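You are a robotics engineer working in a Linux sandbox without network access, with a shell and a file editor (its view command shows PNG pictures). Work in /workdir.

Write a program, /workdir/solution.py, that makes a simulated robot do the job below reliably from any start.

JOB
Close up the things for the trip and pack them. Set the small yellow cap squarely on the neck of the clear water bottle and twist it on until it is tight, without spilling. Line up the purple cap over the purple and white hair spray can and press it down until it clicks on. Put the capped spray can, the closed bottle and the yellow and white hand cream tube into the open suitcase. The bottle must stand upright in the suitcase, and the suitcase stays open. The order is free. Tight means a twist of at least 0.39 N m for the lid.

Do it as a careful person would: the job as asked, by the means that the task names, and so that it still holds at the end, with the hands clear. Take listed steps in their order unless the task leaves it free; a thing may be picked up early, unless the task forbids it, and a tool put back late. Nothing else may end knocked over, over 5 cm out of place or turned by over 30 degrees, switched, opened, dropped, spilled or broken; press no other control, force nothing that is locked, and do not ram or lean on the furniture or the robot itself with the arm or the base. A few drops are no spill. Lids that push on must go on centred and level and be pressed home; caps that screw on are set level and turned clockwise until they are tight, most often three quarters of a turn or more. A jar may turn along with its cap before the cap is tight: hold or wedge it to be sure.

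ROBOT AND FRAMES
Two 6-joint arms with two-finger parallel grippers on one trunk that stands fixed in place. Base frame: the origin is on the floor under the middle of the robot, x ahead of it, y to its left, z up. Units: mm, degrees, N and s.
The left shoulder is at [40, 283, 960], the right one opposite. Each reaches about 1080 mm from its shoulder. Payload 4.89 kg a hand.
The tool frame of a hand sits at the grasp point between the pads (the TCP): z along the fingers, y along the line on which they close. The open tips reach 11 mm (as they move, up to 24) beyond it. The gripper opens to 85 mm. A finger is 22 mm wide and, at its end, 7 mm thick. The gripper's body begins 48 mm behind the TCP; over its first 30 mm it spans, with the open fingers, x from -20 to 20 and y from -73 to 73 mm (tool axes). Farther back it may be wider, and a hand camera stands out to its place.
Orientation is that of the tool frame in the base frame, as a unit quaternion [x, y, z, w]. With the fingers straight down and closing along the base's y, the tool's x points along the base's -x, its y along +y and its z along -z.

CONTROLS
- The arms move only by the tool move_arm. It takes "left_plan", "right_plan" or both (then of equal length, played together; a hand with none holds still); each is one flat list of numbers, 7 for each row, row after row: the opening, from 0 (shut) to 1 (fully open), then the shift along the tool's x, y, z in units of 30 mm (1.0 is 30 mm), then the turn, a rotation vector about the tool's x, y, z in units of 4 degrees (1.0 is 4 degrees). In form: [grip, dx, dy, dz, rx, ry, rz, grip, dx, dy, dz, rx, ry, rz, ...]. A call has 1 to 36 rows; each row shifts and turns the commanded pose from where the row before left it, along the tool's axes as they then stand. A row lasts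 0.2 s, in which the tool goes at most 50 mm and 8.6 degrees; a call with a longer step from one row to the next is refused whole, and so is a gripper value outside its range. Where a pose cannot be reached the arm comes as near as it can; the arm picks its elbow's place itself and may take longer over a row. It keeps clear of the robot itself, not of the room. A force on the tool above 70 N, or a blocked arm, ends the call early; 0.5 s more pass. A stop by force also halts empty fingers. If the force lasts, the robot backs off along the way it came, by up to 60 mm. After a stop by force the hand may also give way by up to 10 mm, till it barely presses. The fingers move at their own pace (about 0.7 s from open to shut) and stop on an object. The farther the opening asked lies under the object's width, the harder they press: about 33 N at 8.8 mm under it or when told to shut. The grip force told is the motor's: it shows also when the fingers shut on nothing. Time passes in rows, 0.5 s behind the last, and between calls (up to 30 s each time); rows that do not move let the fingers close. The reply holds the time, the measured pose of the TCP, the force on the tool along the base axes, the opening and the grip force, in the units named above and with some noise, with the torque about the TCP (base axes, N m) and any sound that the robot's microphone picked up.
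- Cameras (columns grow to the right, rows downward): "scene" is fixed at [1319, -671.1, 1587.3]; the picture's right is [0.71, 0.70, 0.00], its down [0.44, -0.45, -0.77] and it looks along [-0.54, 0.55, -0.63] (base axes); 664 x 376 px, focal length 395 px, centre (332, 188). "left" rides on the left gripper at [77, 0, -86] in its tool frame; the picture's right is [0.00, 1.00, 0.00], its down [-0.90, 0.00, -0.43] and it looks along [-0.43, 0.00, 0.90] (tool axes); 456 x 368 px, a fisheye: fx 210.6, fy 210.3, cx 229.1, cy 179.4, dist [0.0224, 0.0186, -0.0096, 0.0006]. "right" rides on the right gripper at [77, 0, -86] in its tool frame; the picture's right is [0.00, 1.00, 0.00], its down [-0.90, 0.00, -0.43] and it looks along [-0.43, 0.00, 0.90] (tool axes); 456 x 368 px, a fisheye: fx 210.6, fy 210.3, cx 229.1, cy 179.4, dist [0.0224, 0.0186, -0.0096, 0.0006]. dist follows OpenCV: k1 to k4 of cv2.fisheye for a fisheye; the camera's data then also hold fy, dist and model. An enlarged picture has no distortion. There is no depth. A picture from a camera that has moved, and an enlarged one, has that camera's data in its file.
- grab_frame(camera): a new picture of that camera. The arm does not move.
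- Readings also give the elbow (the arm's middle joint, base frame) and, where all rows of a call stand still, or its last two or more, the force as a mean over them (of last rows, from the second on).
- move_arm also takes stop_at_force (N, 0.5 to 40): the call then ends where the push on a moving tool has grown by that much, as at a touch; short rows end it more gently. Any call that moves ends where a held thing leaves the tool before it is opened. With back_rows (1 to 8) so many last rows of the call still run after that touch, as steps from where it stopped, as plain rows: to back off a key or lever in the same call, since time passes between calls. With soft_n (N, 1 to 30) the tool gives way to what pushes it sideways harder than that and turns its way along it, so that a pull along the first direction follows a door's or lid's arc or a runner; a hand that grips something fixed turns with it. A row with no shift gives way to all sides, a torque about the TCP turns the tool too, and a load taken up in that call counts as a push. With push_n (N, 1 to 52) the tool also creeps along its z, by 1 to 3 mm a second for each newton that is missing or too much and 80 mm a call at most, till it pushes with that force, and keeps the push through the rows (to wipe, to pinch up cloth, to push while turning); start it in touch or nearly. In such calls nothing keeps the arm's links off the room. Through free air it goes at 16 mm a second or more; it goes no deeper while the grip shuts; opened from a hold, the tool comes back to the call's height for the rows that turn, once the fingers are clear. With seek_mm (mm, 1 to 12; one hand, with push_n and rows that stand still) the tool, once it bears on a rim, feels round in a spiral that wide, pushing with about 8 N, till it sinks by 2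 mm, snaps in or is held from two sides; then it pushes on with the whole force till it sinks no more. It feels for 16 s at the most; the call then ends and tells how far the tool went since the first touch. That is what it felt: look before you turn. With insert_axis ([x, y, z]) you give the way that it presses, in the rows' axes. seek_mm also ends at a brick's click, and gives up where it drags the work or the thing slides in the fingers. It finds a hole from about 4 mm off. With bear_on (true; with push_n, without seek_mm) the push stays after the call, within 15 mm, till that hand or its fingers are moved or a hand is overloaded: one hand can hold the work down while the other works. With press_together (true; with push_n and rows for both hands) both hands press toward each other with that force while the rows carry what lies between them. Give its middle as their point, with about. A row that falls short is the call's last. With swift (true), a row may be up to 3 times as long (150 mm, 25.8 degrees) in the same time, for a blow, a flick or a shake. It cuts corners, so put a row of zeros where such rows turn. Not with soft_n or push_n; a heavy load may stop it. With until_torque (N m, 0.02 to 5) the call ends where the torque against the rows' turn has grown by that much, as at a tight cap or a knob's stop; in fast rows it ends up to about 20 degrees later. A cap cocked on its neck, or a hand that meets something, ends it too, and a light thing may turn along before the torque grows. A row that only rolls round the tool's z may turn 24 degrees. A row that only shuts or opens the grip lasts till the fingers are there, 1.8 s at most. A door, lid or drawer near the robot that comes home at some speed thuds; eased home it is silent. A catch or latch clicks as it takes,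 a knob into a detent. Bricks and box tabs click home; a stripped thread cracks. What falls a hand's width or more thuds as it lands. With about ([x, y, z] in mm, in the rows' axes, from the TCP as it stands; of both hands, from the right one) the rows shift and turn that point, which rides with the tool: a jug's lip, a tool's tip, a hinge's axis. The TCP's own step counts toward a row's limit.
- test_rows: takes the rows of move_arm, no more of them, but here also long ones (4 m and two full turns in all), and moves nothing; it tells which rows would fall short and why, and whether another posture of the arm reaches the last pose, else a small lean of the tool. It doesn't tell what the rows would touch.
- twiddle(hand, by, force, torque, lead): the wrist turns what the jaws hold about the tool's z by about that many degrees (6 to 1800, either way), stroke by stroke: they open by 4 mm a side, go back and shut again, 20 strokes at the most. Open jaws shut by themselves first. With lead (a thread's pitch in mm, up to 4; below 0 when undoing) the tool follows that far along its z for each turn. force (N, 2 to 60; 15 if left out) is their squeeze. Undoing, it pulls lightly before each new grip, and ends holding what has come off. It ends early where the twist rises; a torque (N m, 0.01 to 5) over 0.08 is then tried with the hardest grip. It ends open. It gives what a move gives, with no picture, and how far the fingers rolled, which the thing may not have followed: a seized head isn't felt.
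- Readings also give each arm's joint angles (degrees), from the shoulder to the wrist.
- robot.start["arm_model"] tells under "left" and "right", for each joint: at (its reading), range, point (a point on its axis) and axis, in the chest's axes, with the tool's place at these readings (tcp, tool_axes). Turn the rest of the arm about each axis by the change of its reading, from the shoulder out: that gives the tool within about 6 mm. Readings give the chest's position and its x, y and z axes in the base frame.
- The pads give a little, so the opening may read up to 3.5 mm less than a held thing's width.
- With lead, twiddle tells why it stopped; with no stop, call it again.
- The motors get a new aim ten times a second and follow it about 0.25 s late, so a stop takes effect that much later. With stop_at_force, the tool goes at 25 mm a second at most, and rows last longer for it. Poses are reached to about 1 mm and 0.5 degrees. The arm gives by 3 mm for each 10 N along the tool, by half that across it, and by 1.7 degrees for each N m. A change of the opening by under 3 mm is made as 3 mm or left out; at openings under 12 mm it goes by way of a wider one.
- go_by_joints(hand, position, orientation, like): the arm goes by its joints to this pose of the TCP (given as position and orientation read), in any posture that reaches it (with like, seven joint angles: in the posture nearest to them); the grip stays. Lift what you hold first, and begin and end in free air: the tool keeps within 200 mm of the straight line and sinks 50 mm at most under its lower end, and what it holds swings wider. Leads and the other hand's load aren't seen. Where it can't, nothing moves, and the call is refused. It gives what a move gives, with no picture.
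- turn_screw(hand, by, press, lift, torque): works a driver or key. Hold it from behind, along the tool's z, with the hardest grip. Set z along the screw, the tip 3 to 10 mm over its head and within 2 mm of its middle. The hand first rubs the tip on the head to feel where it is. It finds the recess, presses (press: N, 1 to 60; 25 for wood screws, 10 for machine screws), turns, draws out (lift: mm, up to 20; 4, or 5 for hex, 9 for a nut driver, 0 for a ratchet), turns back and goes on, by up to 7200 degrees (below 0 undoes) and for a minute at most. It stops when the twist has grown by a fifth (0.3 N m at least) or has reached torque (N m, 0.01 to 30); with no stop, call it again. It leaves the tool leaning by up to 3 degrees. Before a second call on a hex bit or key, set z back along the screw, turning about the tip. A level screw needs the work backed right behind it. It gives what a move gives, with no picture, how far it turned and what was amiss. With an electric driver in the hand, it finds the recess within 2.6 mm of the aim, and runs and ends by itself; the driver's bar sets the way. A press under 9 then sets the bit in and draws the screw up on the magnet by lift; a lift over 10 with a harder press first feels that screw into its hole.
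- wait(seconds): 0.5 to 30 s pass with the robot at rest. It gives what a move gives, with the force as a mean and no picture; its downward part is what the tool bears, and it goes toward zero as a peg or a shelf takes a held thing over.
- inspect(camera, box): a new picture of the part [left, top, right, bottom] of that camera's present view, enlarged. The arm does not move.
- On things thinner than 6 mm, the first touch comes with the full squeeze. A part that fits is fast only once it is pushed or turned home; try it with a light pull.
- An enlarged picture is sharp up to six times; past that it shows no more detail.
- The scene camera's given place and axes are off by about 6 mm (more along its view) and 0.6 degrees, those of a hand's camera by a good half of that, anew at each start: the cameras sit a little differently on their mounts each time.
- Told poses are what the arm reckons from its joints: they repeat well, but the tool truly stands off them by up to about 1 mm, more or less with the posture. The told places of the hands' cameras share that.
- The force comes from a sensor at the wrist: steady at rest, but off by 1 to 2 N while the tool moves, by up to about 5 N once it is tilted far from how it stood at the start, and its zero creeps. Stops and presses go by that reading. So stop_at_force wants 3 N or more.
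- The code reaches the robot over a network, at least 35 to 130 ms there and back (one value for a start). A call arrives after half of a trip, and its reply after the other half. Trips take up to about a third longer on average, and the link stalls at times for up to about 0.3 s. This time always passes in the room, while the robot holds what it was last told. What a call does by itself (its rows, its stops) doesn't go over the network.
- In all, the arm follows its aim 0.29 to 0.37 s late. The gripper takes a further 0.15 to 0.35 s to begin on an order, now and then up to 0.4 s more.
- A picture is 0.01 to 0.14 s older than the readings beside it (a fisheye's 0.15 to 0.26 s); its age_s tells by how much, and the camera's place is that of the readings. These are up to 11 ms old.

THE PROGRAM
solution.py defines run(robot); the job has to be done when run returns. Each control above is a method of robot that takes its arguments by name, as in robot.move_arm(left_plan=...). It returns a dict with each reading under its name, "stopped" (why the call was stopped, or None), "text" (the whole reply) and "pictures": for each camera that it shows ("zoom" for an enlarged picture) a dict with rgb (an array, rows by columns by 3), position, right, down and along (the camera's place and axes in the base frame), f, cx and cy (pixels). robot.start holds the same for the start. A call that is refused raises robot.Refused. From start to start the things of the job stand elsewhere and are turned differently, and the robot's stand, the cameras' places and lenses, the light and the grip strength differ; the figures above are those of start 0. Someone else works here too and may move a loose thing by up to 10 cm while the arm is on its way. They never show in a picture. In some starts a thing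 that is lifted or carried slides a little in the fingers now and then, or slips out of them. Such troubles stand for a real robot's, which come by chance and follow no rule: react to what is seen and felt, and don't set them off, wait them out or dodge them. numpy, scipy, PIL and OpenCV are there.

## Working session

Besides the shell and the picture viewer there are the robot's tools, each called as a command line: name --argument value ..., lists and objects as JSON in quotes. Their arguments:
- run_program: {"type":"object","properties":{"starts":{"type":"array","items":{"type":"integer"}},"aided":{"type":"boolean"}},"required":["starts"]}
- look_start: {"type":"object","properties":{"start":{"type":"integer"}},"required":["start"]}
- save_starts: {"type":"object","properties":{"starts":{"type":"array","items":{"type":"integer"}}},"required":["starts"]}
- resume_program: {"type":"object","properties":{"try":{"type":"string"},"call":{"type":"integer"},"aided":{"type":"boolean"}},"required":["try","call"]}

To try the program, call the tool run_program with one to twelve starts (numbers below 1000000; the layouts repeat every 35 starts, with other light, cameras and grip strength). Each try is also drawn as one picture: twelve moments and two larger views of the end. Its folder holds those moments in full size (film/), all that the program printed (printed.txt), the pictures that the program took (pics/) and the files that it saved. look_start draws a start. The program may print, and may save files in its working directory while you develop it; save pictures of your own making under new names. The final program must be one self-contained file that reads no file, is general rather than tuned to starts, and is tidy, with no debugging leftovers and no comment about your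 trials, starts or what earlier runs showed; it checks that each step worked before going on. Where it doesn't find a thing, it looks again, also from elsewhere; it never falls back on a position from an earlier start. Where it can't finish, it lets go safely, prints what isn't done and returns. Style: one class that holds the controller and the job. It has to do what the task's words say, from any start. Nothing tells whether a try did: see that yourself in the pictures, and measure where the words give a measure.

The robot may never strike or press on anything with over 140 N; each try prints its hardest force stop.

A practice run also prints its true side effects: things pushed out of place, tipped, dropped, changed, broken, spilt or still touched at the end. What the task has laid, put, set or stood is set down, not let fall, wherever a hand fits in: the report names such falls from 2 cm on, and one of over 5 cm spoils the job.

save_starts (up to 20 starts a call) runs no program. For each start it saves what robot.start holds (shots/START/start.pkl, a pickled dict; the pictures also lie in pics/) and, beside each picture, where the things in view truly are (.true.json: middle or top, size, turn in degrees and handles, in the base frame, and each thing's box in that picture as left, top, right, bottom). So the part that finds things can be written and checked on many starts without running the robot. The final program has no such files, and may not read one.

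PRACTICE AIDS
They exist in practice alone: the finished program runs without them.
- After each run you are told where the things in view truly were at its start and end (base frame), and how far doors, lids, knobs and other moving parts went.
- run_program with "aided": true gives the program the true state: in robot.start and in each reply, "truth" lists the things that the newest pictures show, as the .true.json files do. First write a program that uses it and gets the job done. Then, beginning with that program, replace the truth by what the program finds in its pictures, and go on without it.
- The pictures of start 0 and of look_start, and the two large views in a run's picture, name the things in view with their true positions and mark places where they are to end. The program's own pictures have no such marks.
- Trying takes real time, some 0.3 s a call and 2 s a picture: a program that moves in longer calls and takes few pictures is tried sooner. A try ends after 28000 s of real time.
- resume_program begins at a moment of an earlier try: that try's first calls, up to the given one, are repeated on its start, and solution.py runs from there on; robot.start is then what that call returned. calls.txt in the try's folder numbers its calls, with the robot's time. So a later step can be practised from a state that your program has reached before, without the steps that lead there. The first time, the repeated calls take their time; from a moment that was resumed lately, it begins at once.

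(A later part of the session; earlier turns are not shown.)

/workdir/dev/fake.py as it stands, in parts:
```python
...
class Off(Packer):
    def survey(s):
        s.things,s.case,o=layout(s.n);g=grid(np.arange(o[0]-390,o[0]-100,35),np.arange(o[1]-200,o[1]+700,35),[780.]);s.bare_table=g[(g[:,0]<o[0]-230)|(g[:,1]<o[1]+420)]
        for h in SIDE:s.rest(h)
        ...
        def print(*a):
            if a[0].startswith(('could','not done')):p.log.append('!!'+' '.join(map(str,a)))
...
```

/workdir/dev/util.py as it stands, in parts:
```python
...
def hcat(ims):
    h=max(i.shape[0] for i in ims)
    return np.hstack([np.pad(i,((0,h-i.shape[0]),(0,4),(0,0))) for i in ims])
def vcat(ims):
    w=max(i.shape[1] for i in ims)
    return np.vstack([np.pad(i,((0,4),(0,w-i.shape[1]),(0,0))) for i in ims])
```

```bash
cd /workdir && for d in runs/014_start* runs/012_start* runs/013_start*; do echo == $d; grep  "TRUTH\|could\|next\|thud\|left the tool" $d/printed.txt | cut -c1-90 | head -60; done | head -260; ls runs/014_start8 runs/014_start8/pics | head -40
```

```text
== runs/014_start10
next: pack the tube
      TRUTH tube [854.0, 145.0, 880.0] yaw 67.0 tilt 1
      TRUTH tube [969.0, -173.0, 886.0] yaw 15.0 tilt 1
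      TRUTH tube [970.0, -173.0, 856.0] yaw 15.0 tilt 1
next: press the cap on the can
      TRUTH cap [710.0, -20.0, 846.0] yaw 0.0 tilt 1
      TRUTH cap [792.0, 237.0, 1010.0] yaw -92.0 tilt 1
      TRUTH cap [793.0, 238.0, 964.0] yaw 88.0 tilt 1
      TRUTH cap [794.0, 239.0, 925.0] yaw 88.0 tilt 1
next: pack the can
      TRUTH can [793.0, 240.0, 888.0] yaw -27.0 tilt 0
      TRUTH cap [793.0, 240.0, 955.0] yaw 89.0 tilt 0
      TRUTH can [969.0, -254.0, 944.0] yaw 9.0 tilt 1
      TRUTH cap [969.0, -254.0, 1011.0] yaw 125.0 tilt 1
      TRUTH can [995.0, -249.0, 895.0] yaw 9.0 tilt 0
      TRUTH cap [994.0, -249.0, 962.0] yaw 125.0 tilt 0
      TRUTH can [995.0, -250.0, 863.0] yaw 9.0 tilt 0
      TRUTH cap [994.0, -250.0, 930.0] yaw 125.0 tilt 0
next: screw the lid on the bottle
      TRUTH lid [689.0, -279.0, 830.0] yaw 1.0 tilt 1
      TRUTH lid [698.0, -159.0, 1089.0] yaw -44.0 tilt 1
      TRUTH lid [699.0, -159.0, 1049.0] yaw -45.0 tilt 0
      TRUTH lid [700.0, -159.0, 1005.0] yaw 135.0 tilt 1
      TRUTH lid [700.0, -159.0, 1000.0] yaw 135.0 tilt 1
      TRUTH lid [700.0, -162.0, 993.0] yaw 136.0 tilt 1
      TRUTH lid [699.0, -161.0, 990.0] yaw -117.0 tilt 1
next: pack the bottle
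      TRUTH bottle [700.0, -160.0, 916.0] yaw 156.0 tilt 0
      TRUTH lid [700.0, -160.0, 1019.0] yaw -124.0 tilt 0
      TRUTH bottle [1051.0, -397.0, 922.0] yaw 144.0 tilt 0
      TRUTH lid [1051.0, -397.0, 1026.0] yaw -136.0 tilt 0
      TRUTH bottle [1051.0, -397.0, 893.0] yaw 144.0 tilt 0
      TRUTH lid [1051.0, -397.0, 996.0] yaw -136.0 tilt 0
== runs/014_start11
next: pack the tube
      TRUTH tube [772.0, 235.0, 879.0] yaw -1.0 tilt 0
      TRUTH tube [974.0, -134.0, 885.0] yaw 72.0 tilt 0
      TRUTH tube [973.0, -134.0, 856.0] yaw 72.0 tilt 0
next: move the can to a better place
      TRUTH can [854.0, 124.0, 888.0] yaw 108.0 tilt 1
      TRUTH can [786.0, 111.0, 887.0] yaw 107.0 tilt 0
      TRUTH can [785.0, 111.0, 857.0] yaw 107.0 tilt 0
next: press the cap on the can
      TRUTH cap [661.0, -20.0, 846.0] yaw 0.0 tilt 0
      TRUTH cap [786.0, 112.0, 1009.0] yaw -101.0 tilt 0
      TRUTH cap [786.0, 111.0, 964.0] yaw 79.0 tilt 0
      TRUTH cap [786.0, 111.0, 925.0] yaw 79.0 tilt 0
next: pack the can
      TRUTH can [786.0, 111.0, 887.0] yaw 107.0 tilt 0
      TRUTH cap [786.0, 111.0, 955.0] yaw 79.0 tilt 0
      TRUTH can [974.0, -249.0, 893.0] yaw 155.0 tilt 0
      TRUTH cap [975.0, -250.0, 960.0] yaw 127.0 tilt 0
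      TRUTH can [974.0, -249.0, 863.0] yaw 156.0 tilt 0
      TRUTH cap [974.0, -250.0, 930.0] yaw 127.0 tilt 0
next: screw the lid on the bottle
      TRUTH lid [640.0, -279.0, 831.0] yaw 0.0 tilt 1
      TRUTH lid [716.0, -366.0, 1090.0] yaw 69.0 tilt 1
      TRUTH lid [716.0, -368.0, 1049.0] yaw 69.0 tilt 1
      TRUTH lid [718.0, -368.0, 1005.0] yaw -111.0 tilt 0
      TRUTH lid [718.0, -368.0, 993.0] yaw -111.0 tilt 0
      TRUTH lid [718.0, -368.0, 990.0] yaw -3.0 tilt 0
next: pack the bottle
      TRUTH bottle [716.0, -368.0, 917.0] yaw -30.0 tilt 0
      TRUTH lid [716.0, -368.0, 1020.0] yaw -10.0 tilt 0
      TRUTH bottle [1050.0, -400.0, 923.0] yaw -18.0 tilt 0
      TRUTH lid [1050.0, -399.0, 1027.0] yaw 1.0 tilt 0
      TRUTH bottle [1051.0, -400.0, 893.0] yaw -18.0 tilt 0
      TRUTH lid [1050.0, -399.0, 996.0] yaw 1.0 tilt 0
== runs/014_start12
next: pack the tube
      TRUTH tube [694.0, 248.0, 881.0] yaw -4.0 tilt 0
    #13 21.3 r n=32  p=[864.9, 80.7, 1103.2] F=[0.0, -1.4, -2.4] Tz=0.09 w=0.0 g=21.9 q7=-
      TRUTH tube [852.0, 70.0, 850.0] yaw -28.0 tilt 1
could not pack the tube: the right arm stopped: stopped in row 15 (right hand): the held t
next: press the cap on the can
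      TRUTH cap [660.0, 31.0, 845.0] yaw 0.0 tilt 1
      TRUTH cap [764.0, 330.0, 1010.0] yaw -60.0 tilt 0
      TRUTH cap [763.0, 331.0, 1015.0] yaw 118.0 tilt 0
      TRUTH cap [763.0, 331.0, 971.0] yaw 118.0 tilt 1
      TRUTH cap [763.0, 330.0, 925.0] yaw 118.0 tilt 1
next: pack the can
      TRUTH can [764.0, 330.0, 888.0] yaw -177.0 tilt 1
      TRUTH cap [764.0, 330.0, 955.0] yaw 116.0 tilt 1
      TRUTH can [999.0, -200.0, 893.0] yaw -154.0 tilt 1
      TRUTH cap [999.0, -200.0, 960.0] yaw 140.0 tilt 1
      TRUTH can [1000.0, -200.0, 863.0] yaw -154.0 tilt 0
      TRUTH cap [999.0, -200.0, 930.0] yaw 140.0 tilt 0
next: move the lid to a better place
      TRUTH lid [641.0, -230.0, 816.0] yaw 0.0 tilt 0
      TRUTH lid [610.0, -225.0, 817.0] yaw 0.0 tilt 0
      TRUTH lid [611.0, -225.0, 787.0] yaw 0.0 tilt 0
next: screw the lid on the bottle
      TRUTH lid [610.0, -226.0, 830.0] yaw 0.0 tilt 0
      TRUTH lid [718.0, -261.0, 1090.0] yaw -54.0 tilt 0
      TRUTH lid [719.0, -260.0, 1049.0] yaw -51.0 tilt 0
      TRUTH lid [720.0, -260.0, 1006.0] yaw 129.0 tilt 0
      TRUTH lid [719.0, -260.0, 993.0] yaw 129.0 tilt 0
      TRUTH lid [718.0, -260.0, 990.0] yaw -124.0 tilt 0
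next: pack the bottle
      TRUTH bottle [719.0, -260.0, 917.0] yaw -90.0 tilt 1
      TRUTH lid [719.0, -261.0, 1020.0] yaw -132.0 tilt 1
      TRUTH bottle [1052.0, -349.0, 925.0] yaw -89.0 tilt 1
      TRUTH lid [1051.0, -350.0, 1028.0] yaw -131.0 tilt 1
      TRUTH bottle [1051.0, -349.0, 893.0] yaw -89.0 tilt 1
      TRUTH lid [1050.0, -349.0, 996.0] yaw -131.0 tilt 1
could not plan the next step: found no way to go on
could not plan the next step: found no way to go on
could not plan the next step: found no way to go on
could not plan the next step: found no way to go on
could not plan the next step: found no way to go on
could not plan the next step: found no way to go on
could not plan the next step: found no way to go on
could not plan the next step: found no way to go on
could not plan the next step: found no way to go on
could not plan the next step: found no way to go on
== runs/014_start13
next: pack the tube
      TRUTH tube [821.0, 53.0, 880.0] yaw -6.0 tilt 1
      TRUTH tube [1078.0, -212.0, 885.0] yaw 32.0 tilt 0
      TRUTH tube [1078.0, -211.0, 856.0] yaw 32.0 tilt 0
next: press the cap on the can
      TRUTH cap [710.0, -20.0, 846.0] yaw 0.0 tilt 1
      TRUTH cap [818.0, 207.0, 1009.0] yaw -94.0 tilt 0
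      TRUTH cap [818.0, 207.0, 965.0] yaw 86.0 tilt 0
      TRUTH cap [818.0, 207.0, 925.0] yaw 86.0 tilt 0
next: pack the can
      TRUTH can [817.0, 207.0, 887.0] yaw -68.0 tilt 0
      TRUTH cap [817.0, 208.0, 954.0] yaw 86.0 tilt 0
      TRUTH can [995.0, -252.0, 893.0] yaw -22.0 tilt 3
      TRUTH cap [996.0, -249.0, 960.0] yaw 132.0 tilt 3
      TRUTH can [995.0, -253.0, 864.0] yaw -22.0 tilt 2
      TRUTH cap [995.0, -250.0, 931.0] yaw 132.0 tilt 2
      TRUTH can [994.0, -256.0, 863.0] yaw -22.0 tilt 0
      TRUTH cap [994.0, -256.0, 930.0] yaw 132.0 tilt 0
next: move the lid to a better place
      TRUTH lid [690.0, -279.0, 816.0] yaw -1.0 tilt 1
      TRUTH lid [695.0, -311.0, 817.0] yaw -36.0 tilt 0
      TRUTH lid [696.0, -310.0, 787.0] yaw -36.0 tilt 0
next: screw the lid on the bottle
      TRUTH lid [695.0, -310.0, 831.0] yaw -36.0 tilt 1
      TRUTH lid [660.0, -198.0, 1090.0] yaw -23.0 tilt 0
      TRUTH lid [660.0, -198.0, 1050.0] yaw -22.0 tilt 0
      TRUTH lid [660.0, -198.0, 1006.0] yaw 158.0 tilt 1
      TRUTH lid [660.0, -198.0, 993.0] yaw 158.0 tilt 0
      TRUTH lid [660.0, -198.0, 990.0] yaw -96.0 tilt 0
next: pack the bottle
      TRUTH bottle [660.0, -198.0, 915.0] yaw 81.0 tilt 0
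      TRUTH lid [660.0, -198.0, 1019.0] yaw -103.0 tilt 0
      TRUTH bottle [1050.0, -400.0, 925.0] yaw 69.0 tilt 1
      TRUTH lid [1049.0, -400.0, 1028.0] yaw -116.0 tilt 1
      TRUTH bottle [1049.0, -401.0, 893.0] yaw 69.0 tilt 1
      TRUTH lid [1048.0, -401.0, 996.0] yaw -116.0 tilt 1
      TRUTH lid [1051.0, -401.0, 996.0] yaw -116.0 tilt 0
== runs/014_start3
next: screw the lid on the bottle
      TRUTH lid [740.0, -280.0, 831.0] yaw -1.0 tilt 1
      TRUTH lid [701.0, -104.0, 1090.0] yaw 7.0 tilt 0
      TRUTH lid [701.0, -104.0, 1049.0] yaw 7.0 tilt 0
      TRUTH lid [701.0, -103.0, 1005.0] yaw -173.0 tilt 0
      TRUTH lid [701.0, -104.0, 993.0] yaw -173.0 tilt 0
      TRUTH lid [702.0, -104.0, 990.0] yaw -68.0 tilt 0
next: pack the bottle
      TRUTH bottle [700.0, -104.0, 916.0] yaw -126.0 tilt 0
      TRUTH lid [700.0, -104.0, 1019.0] yaw -76.0 tilt 0
      TRUTH bottle [1049.0, -401.0, 924.0] yaw -138.0 tilt 0
      TRUTH lid [1048.0, -401.0, 1028.0] yaw -89.0 tilt 0
      TRUTH bottle [1049.0, -401.0, 893.0] yaw -138.0 tilt 0
      TRUTH lid [1049.0, -401.0, 996.0] yaw -89.0 tilt 0
next: move the tube to a better place
      TRUTH tube [745.0, 480.0, 881.0] yaw -165.0 tilt 1
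      TRUTH tube [746.0, 425.0, 881.0] yaw -144.0 tilt 1
      TRUTH tube [746.0, 426.0, 850.0] yaw -144.0 tilt 0
next: move the tube to a better place
      TRUTH tube [746.0, 426.0, 880.0] yaw -144.0 tilt 0
      TRUTH tube [745.0, 424.0, 850.0] yaw -144.0 tilt 0
next: pack the tube
      TRUTH tube [745.0, 425.0, 879.0] yaw -134.0 tilt 1
      TRUTH tube [1015.0, -85.0, 920.0] yaw -159.0 tilt 0
      TRUTH tube [1020.0, -96.0, 885.0] yaw -160.0 tilt 0
      TRUTH tube [1021.0, -96.0, 856.0] yaw -160.0 tilt 0
next: move the can to a better place
      TRUTH can [909.0, 111.0, 888.0] yaw 51.0 tilt 0
      TRUTH can [850.0, 111.0, 887.0] yaw 51.0 tilt 0
      TRUTH can [850.0, 111.0, 857.0] yaw 51.0 tilt 0
next: press the cap on the can
      TRUTH cap [760.0, -19.0, 846.0] yaw 0.0 tilt 0
      TRUTH cap [850.0, 109.0, 1010.0] yaw -76.0 tilt 0
      TRUTH cap [851.0, 111.0, 966.0] yaw 103.0 tilt 0
      TRUTH cap [852.0, 112.0, 925.0] yaw 103.0 tilt 0
next: pack the can
      TRUTH can [852.0, 112.0, 886.0] yaw 51.0 tilt 0
      TRUTH cap [851.0, 112.0, 954.0] yaw 103.0 tilt 0
      TRUTH can [1018.0, -250.0, 892.0] yaw 27.0 tilt 0
      TRUTH cap [1018.0, -250.0, 960.0] yaw 79.0 tilt 0
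      TRUTH can [1018.0, -250.0, 863.0] yaw 27.0 tilt 0
      TRUTH cap [1018.0, -250.0, 930.0] yaw 79.0 tilt 0
== runs/014_start7
next: pack the tube
      TRUTH tube [666.0, 296.0, 880.0] yaw 7.0 tilt 0
      TRUTH tube [1005.0, -116.0, 886.0] yaw 60.0 tilt 0
      TRUTH tube [1005.0, -115.0, 856.0] yaw 60.0 tilt 0
next: press the cap on the can
      TRUTH cap [711.0, 30.0, 846.0] yaw 0.0 tilt 1
      TRUTH cap [839.0, 205.0, 1009.0] yaw -70.0 tilt 0
      TRUTH cap [838.0, 206.0, 964.0] yaw 110.0 tilt 0
      TRUTH cap [838.0, 206.0, 925.0] yaw 110.0 tilt 0
next: pack the can
      TRUTH can [838.0, 207.0, 885.0] yaw 47.0 tilt 1
      TRUTH cap [839.0, 207.0, 952.0] yaw 109.0 tilt 1
      TRUTH can [957.0, -194.0, 891.0] yaw 36.0 tilt 1
      TRUTH cap [958.0, -195.0, 958.0] yaw 98.0 tilt 1
      TRUTH can [957.0, -194.0, 863.0] yaw 36.0 tilt 1
      TRUTH cap [958.0, -195.0, 930.0] yaw 98.0 tilt 1
next: screw the lid on the bottle
      TRUTH lid [690.0, -230.0, 831.0] yaw 0.0 tilt 0
      TRUTH lid [650.0, -138.0, 1089.0] yaw 5.0 tilt 0
      TRUTH lid [650.0, -138.0, 1049.0] yaw 6.0 tilt 0
      TRUTH lid [651.0, -138.0, 1006.0] yaw -174.0 tilt 0
      TRUTH lid [650.0, -138.0, 993.0] yaw -174.0 tilt 0
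      TRUTH lid [650.0, -138.0, 990.0] yaw -68.0 tilt 0
next: pack the bottle
      TRUTH bottle [651.0, -138.0, 917.0] yaw -124.0 tilt 0
      TRUTH lid [651.0, -138.0, 1021.0] yaw -77.0 tilt 0
      TRUTH bottle [1023.0, -339.0, 925.0] yaw -136.0 tilt 0
      TRUTH lid [1023.0, -340.0, 1029.0] yaw -89.0 tilt 0
      TRUTH bottle [1023.0, -340.0, 893.0] yaw -136.0 tilt 0
      TRUTH lid [1022.0, -340.0, 996.0] yaw -89.0 tilt 0
== runs/014_start8
next: press the cap on the can
      TRUTH cap [760.0, -20.0, 844.0] yaw 0.0 tilt 1
      TRUTH cap [684.0, -80.0, 1009.0] yaw -29.0 tilt 0
      TRUTH cap [683.0, -80.0, 964.0] yaw 151.0 tilt 0
      TRUTH cap [684.0, -80.0, 925.0] yaw 151.0 tilt 0
next: pack the can
      TRUTH can [684.0, -81.0, 887.0] yaw 41.0 tilt 0
      TRUTH cap [684.0, -81.0, 954.0] yaw 152.0 tilt 0
    #45 69.4 r n=31  p=[794.7, -157.7, 1027.3] F=[0.6, 0.7, 0.5] Tz=-0.09 w=0.0 g=25.9 q7=
      TRUTH can [757.0, -128.0, 857.0] yaw 41.0 tilt 1
      TRUTH cap [757.0, -129.0, 924.0] yaw 153.0 tilt 1
could not pack the can: the right arm stopped: stopped in row 8 (right hand): the held thi
next: pack the can
      TRUTH can [756.0, -129.0, 886.0] yaw 42.0 tilt 1
      TRUTH cap [757.0, -129.0, 953.0] yaw 153.0 tilt 1
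      TRUTH can [1017.0, -290.0, 894.0] yaw 53.0 tilt 0
      TRUTH cap [1017.0, -290.0, 961.0] yaw 164.0 tilt 0
      TRUTH can [1017.0, -289.0, 863.0] yaw 53.0 tilt 0
      TRUTH cap [1017.0, -290.0, 930.0] yaw 164.0 tilt 0
next: move the tube to a better place
      TRUTH tube [780.0, 440.0, 880.0] yaw -98.0 tilt 0
      TRUTH tube [746.0, 390.0, 880.0] yaw 24.0 tilt 0
      TRUTH tube [746.0, 390.0, 850.0] yaw 24.0 tilt 0
next: pack the tube
      TRUTH tube [745.0, 389.0, 880.0] yaw 30.0 tilt 1
      TRUTH tube [994.0, -364.0, 1080.0] yaw -8.0 tilt 0
      TRUTH tube [995.0, -364.0, 885.0] yaw -4.0 tilt 1
      TRUTH tube [996.0, -365.0, 856.0] yaw -4.0 tilt 1
next: move the lid to a better place
      TRUTH lid [740.0, -280.0, 818.0] yaw 0.0 tilt 0
      TRUTH lid [711.0, -274.0, 817.0] yaw -12.0 tilt 1
runs/014_start8:
calls.txt
film
film.png
pics
printed.txt
solution.py

runs/014_start8/pics:
000_left.json
000_left.png
000_right.json
000_right.png
000_scene.json
000_scene.png
003_left.json
003_left.png
004_right.json
004_right.png
005_scene.json
005_scene.png
009_left.json
009_left.png
011_left.json
011_left.png
013_left.json
013_left.png
018_left.json
018_left.png
021_left.json
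021_left.png
022_left.json
022_left.png
024_left.json
024_left.png
027_left.json
027_left.png
043_left.json
043_left.png
044_right.json
```

```bash
cd /workdir
python3 - <<'E'
import pickle,cv2,numpy as np,sys
sys.path.insert(0,'dev');from util import *
for s in (4,8):
    pics,truth=pickle.load(open(f'runs/008_start{s}/survey.pkl','rb'))
    ims=[p['rgb'][...,::-1] for c,p,r in pics]
    for c,p,r in pics: print(c,p['rgb'].shape,np.round(p['position']),np.round(p['along'],2),round(p['f']))
    cv2.imwrite(f'view/s{s}.png',vcat([hcat(ims[0:3]),hcat(ims[3:6]),hcat([ims[6],ims[7],ims[10]])]))
E
```

```text
left (368, 456, 3) [ 381.  426. 1256.] [ 0.75 -0.35 -0.57] 211
left (456, 456, 3) [ 381.  426. 1256.] [ 0.75 -0.35 -0.57] 318
left (456, 456, 3) [ 381.  426. 1256.] [ 0.75 -0.35 -0.57] 314
right (368, 456, 3) [ 378. -416. 1257.] [ 0.77  0.28 -0.57] 211
right (456, 456, 3) [ 378. -416. 1257.] [ 0.77  0.28 -0.57] 318
right (456, 456, 3) [ 378. -416. 1257.] [ 0.77  0.28 -0.57] 314
scene (376, 664, 3) [ 593. -192. 1932.] [ 0.12  0.17 -0.98] 475
left (368, 456, 3) [ 392.  130. 1199.] [ 0.8   0.07 -0.6 ] 211
left (456, 456, 3) [ 392.  130. 1199.] [ 0.8   0.07 -0.6 ] 318
left (456, 456, 3) [ 392.  130. 1199.] [ 0.8   0.07 -0.6 ] 314
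right (368, 456, 3) [ 394. -129. 1201.] [ 0.8  -0.07 -0.6 ] 211
right (456, 456, 3) [ 394. -129. 1201.] [ 0.8  -0.07 -0.6 ] 318
right (456, 456, 3) [ 394. -129. 1201.] [ 0.8  -0.07 -0.6 ] 314
left (368, 456, 3) [ 381.  426. 1256.] [ 0.75 -0.35 -0.56] 211
left (456, 456, 3) [ 380.  426. 1256.] [ 0.75 -0.35 -0.56] 318
left (456, 456, 3) [ 380.  426. 1256.] [ 0.75 -0.35 -0.56] 314
right (368, 456, 3) [ 378. -417. 1257.] [ 0.77  0.28 -0.57] 211
right (456, 456, 3) [ 378. -417. 1257.] [ 0.77  0.28 -0.57] 318
right (456, 456, 3) [ 378. -417. 1257.] [ 0.77  0.28 -0.57] 314
scene (376, 664, 3) [1011.  846. 1480.] [-0.18 -0.82 -0.55] 384
left (368, 456, 3) [ 390.  131. 1200.] [ 0.8   0.07 -0.6 ] 211
left (456, 456, 3) [ 390.  131. 1200.] [ 0.8   0.07 -0.6 ] 318
left (456, 456, 3) [ 390.  131. 1200.] [ 0.8   0.07 -0.6 ] 314
right (368, 456, 3) [ 393. -129. 1200.] [ 0.8  -0.07 -0.59] 211
right (456, 456, 3) [ 393. -129. 1200.] [ 0.8  -0.07 -0.59] 318
right (456, 456, 3) [ 393. -129. 1200.] [ 0.8  -0.07 -0.59] 314
```

View /workdir/view/s8.png

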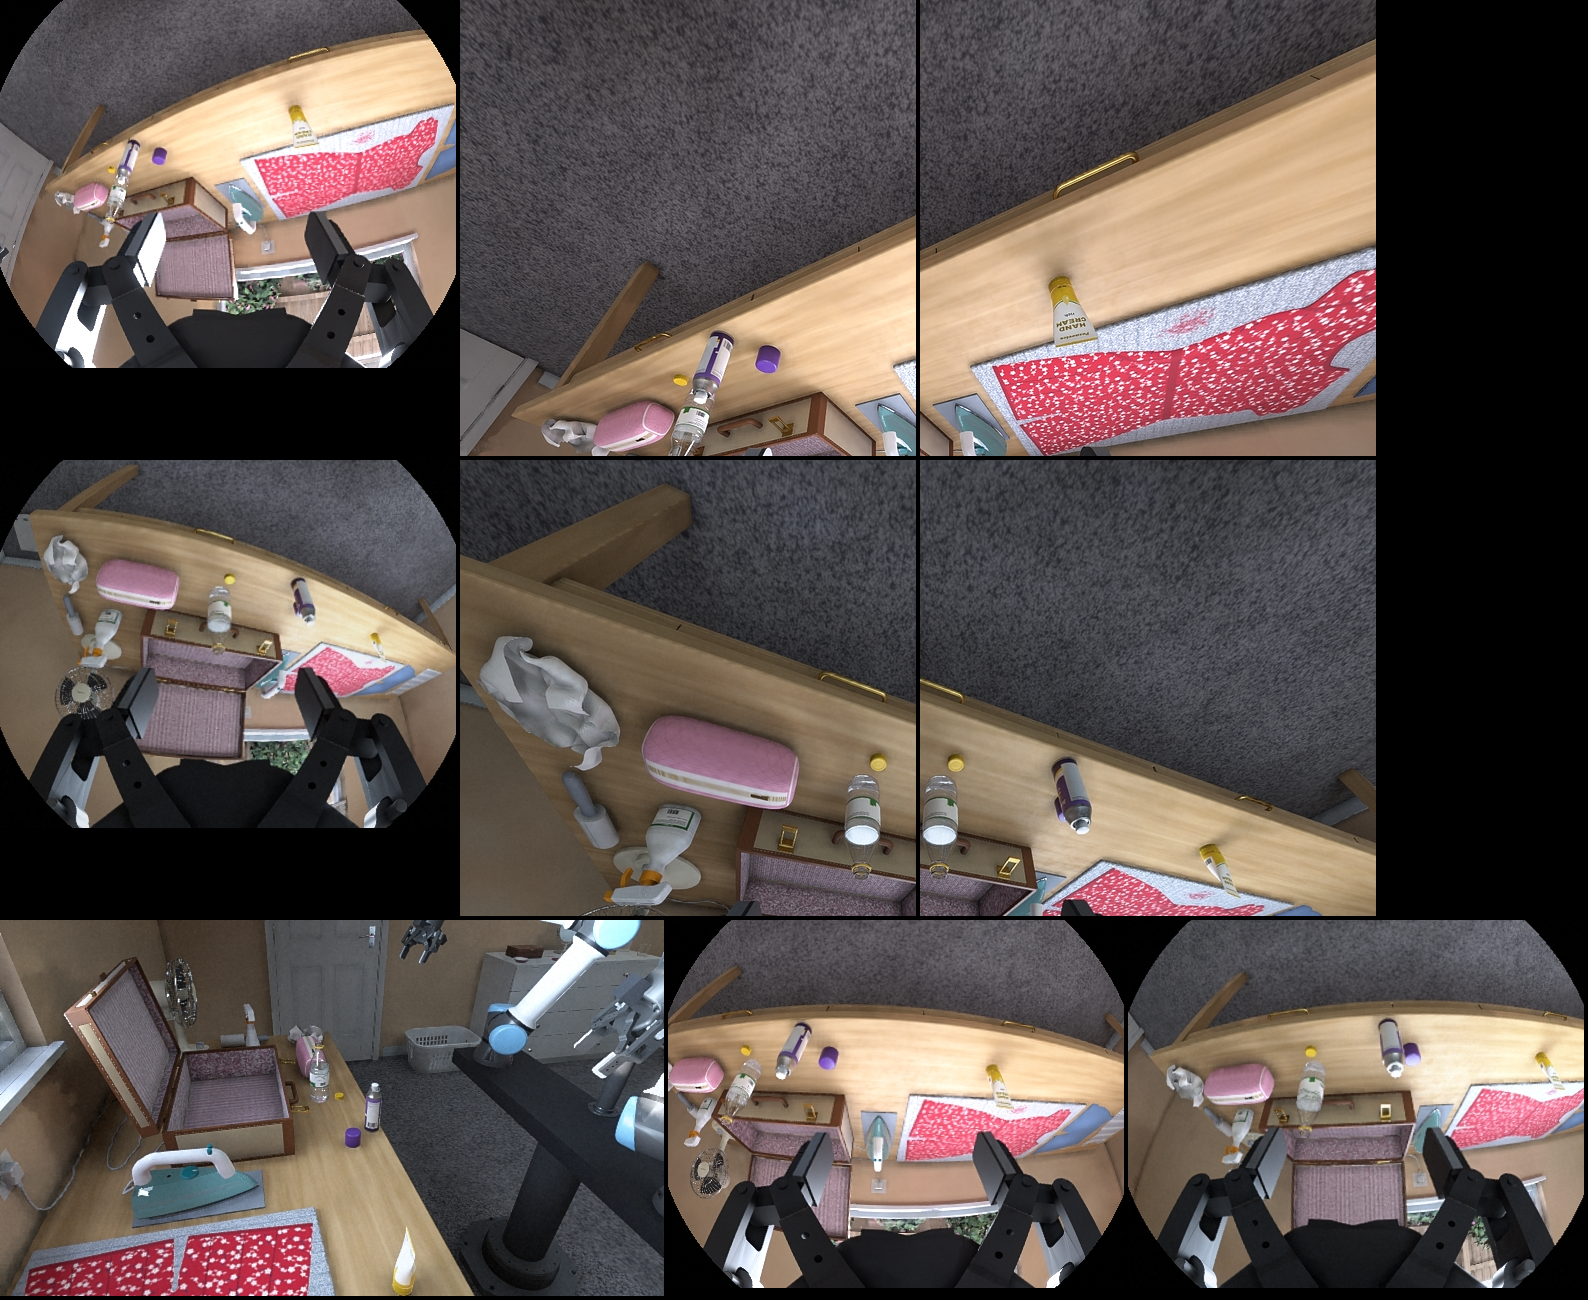

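```bash
cd /workdir && ls runs/014_start8/pics/*.png | tr '\n' ' ' | sed 's/runs\/014_start8\/pics\///g'; cat runs/014_start8/pics/009_left.json; cat dev/mont.py; d=runs/014_start8/pics; python3 dev/mont.py view/m.png 4 1 $d/009_left.png $d/013_left.png $d/021_left.png $d/024_left.png
```

```text
000_left.png 000_right.png 000_scene.png 003_left.png 004_right.png 005_scene.png 009_left.png 011_left.png 013_left.png 018_left.png 021_left.png 022_left.png 024_left.png 027_left.png 043_left.png 044_right.png 045_scene.png 049_right.png 054_right.png 060_left.png 061_right.png 062_scene.png 065_right.png 070_right.png 073_right.png 078_right.png 081_left.png 082_right.png 083_scene.png 087_left.png 091_left.png 094_left.png 099_left.png 102_left.png 103_right.png 104_scene.png 108_right.png 112_right.png 116_right.png 121_right.png 123_left.png 124_right.png 125_scene.png 128_left.png 133_left.png 135_left.png 140_left.png 142_left.png 143_right.png 144_scene.png 147_right.png 150_right.png 152_right.png 156_right.png 161_left.png 166_right.png 167_right.png 169_right.png 171_right.png 186_left.png 187_right.png 188_scene.png 191_right.png 195_right.png 198_right.png 202_right.png 204_left.png 205_right.png 206_scene.png {"position": [751.3, -96.1, 1038.4], "right": [-0.9941, 0.1092, -0.0014], "down": [0.0979, 0.8966, 0.432], "along": [0.0484, 0.4293, -0.9018], "f": 210.6, "cx": 229.1, "cy": 179.4, "fy": 210.3, "dist": [0.0224, 0.0186, -0.0096, 0.0006], "model": "fisheye", "age_s": 0.217}import sys,cv2,numpy as np
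out=sys.argv[1];cols=int(sys.argv[2]);sc=float(sys.argv[3]);fs=sys.argv[4:]
ims=[cv2.imread(f) for f in fs]
h=max(i.shape[0] for i in ims);w=max(i.shape[1] for i in ims)
rows=(len(ims)+cols-1)//cols
W,H=int(w*sc),int(h*sc)
M=np.zeros((rows*H,cols*W,3),np.uint8)
for k,(i,f) in enumerate(zip(ims,fs)):
    i=cv2.resize(i,None,fx=sc,fy=sc,interpolation=cv2.INTER_CUBIC if sc>1 else cv2.INTER_AREA)[:H,:W]
    cv2.putText(i,f[-32:],(2,12),0,0.4,(0,255,0),1)
    M[k//cols*H:k//cols*H+i.shape[0],k%cols*W:k%cols*W+i.shape[1]]=i
cv2.imwrite(out,M)
```

```bash
cd /workdir && d=runs/014_start8/pics; python3 dev/mont.py view/m.png 4 0.9 $d/009_left.png $d/013_left.png $d/022_left.png $d/024_left.png $d/049_right.png $d/078_right.png $d/087_left.png $d/099_left.png $d/152_right.png $d/161_left.png $d/169_right.png $d/191_right.png; cat runs/008_start8/pics/*zoom.json | head -c 700
```

```text
{"position": [380.5, 425.8, 1255.9], "right": [0.4197, 0.9077, 0.0024], "down": [0.5104, -0.2382, 0.8263], "along": [0.7506, -0.3455, -0.5633], "f": 317.5, "cx": 417.2, "cy": 395.6, "age_s": 0.225}{"position": [380.5, 425.7, 1255.9], "right": [0.4194, 0.9078, 0.0025], "down": [0.5108, -0.2382, 0.826], "along": [0.7505, -0.3451, -0.5637], "f": 314.5, "cx": 34.6, "cy": 395.4, "age_s": 0.238}{"position": [377.6, -417.2, 1256.6], "right": [-0.34, 0.9404, 0.0017], "down": [0.5343, 0.1917, 0.8234], "along": [0.774, 0.2809, -0.5676], "f": 317.5, "cx": 417.2, "cy": 395.6, "age_s": 0.215}{"position": [377.5, -417.1, 1256.7], "right": [-0.3398, 0.9405, 0.0018], "down": [0.5344, 0.1915, 0.8233], "along
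```

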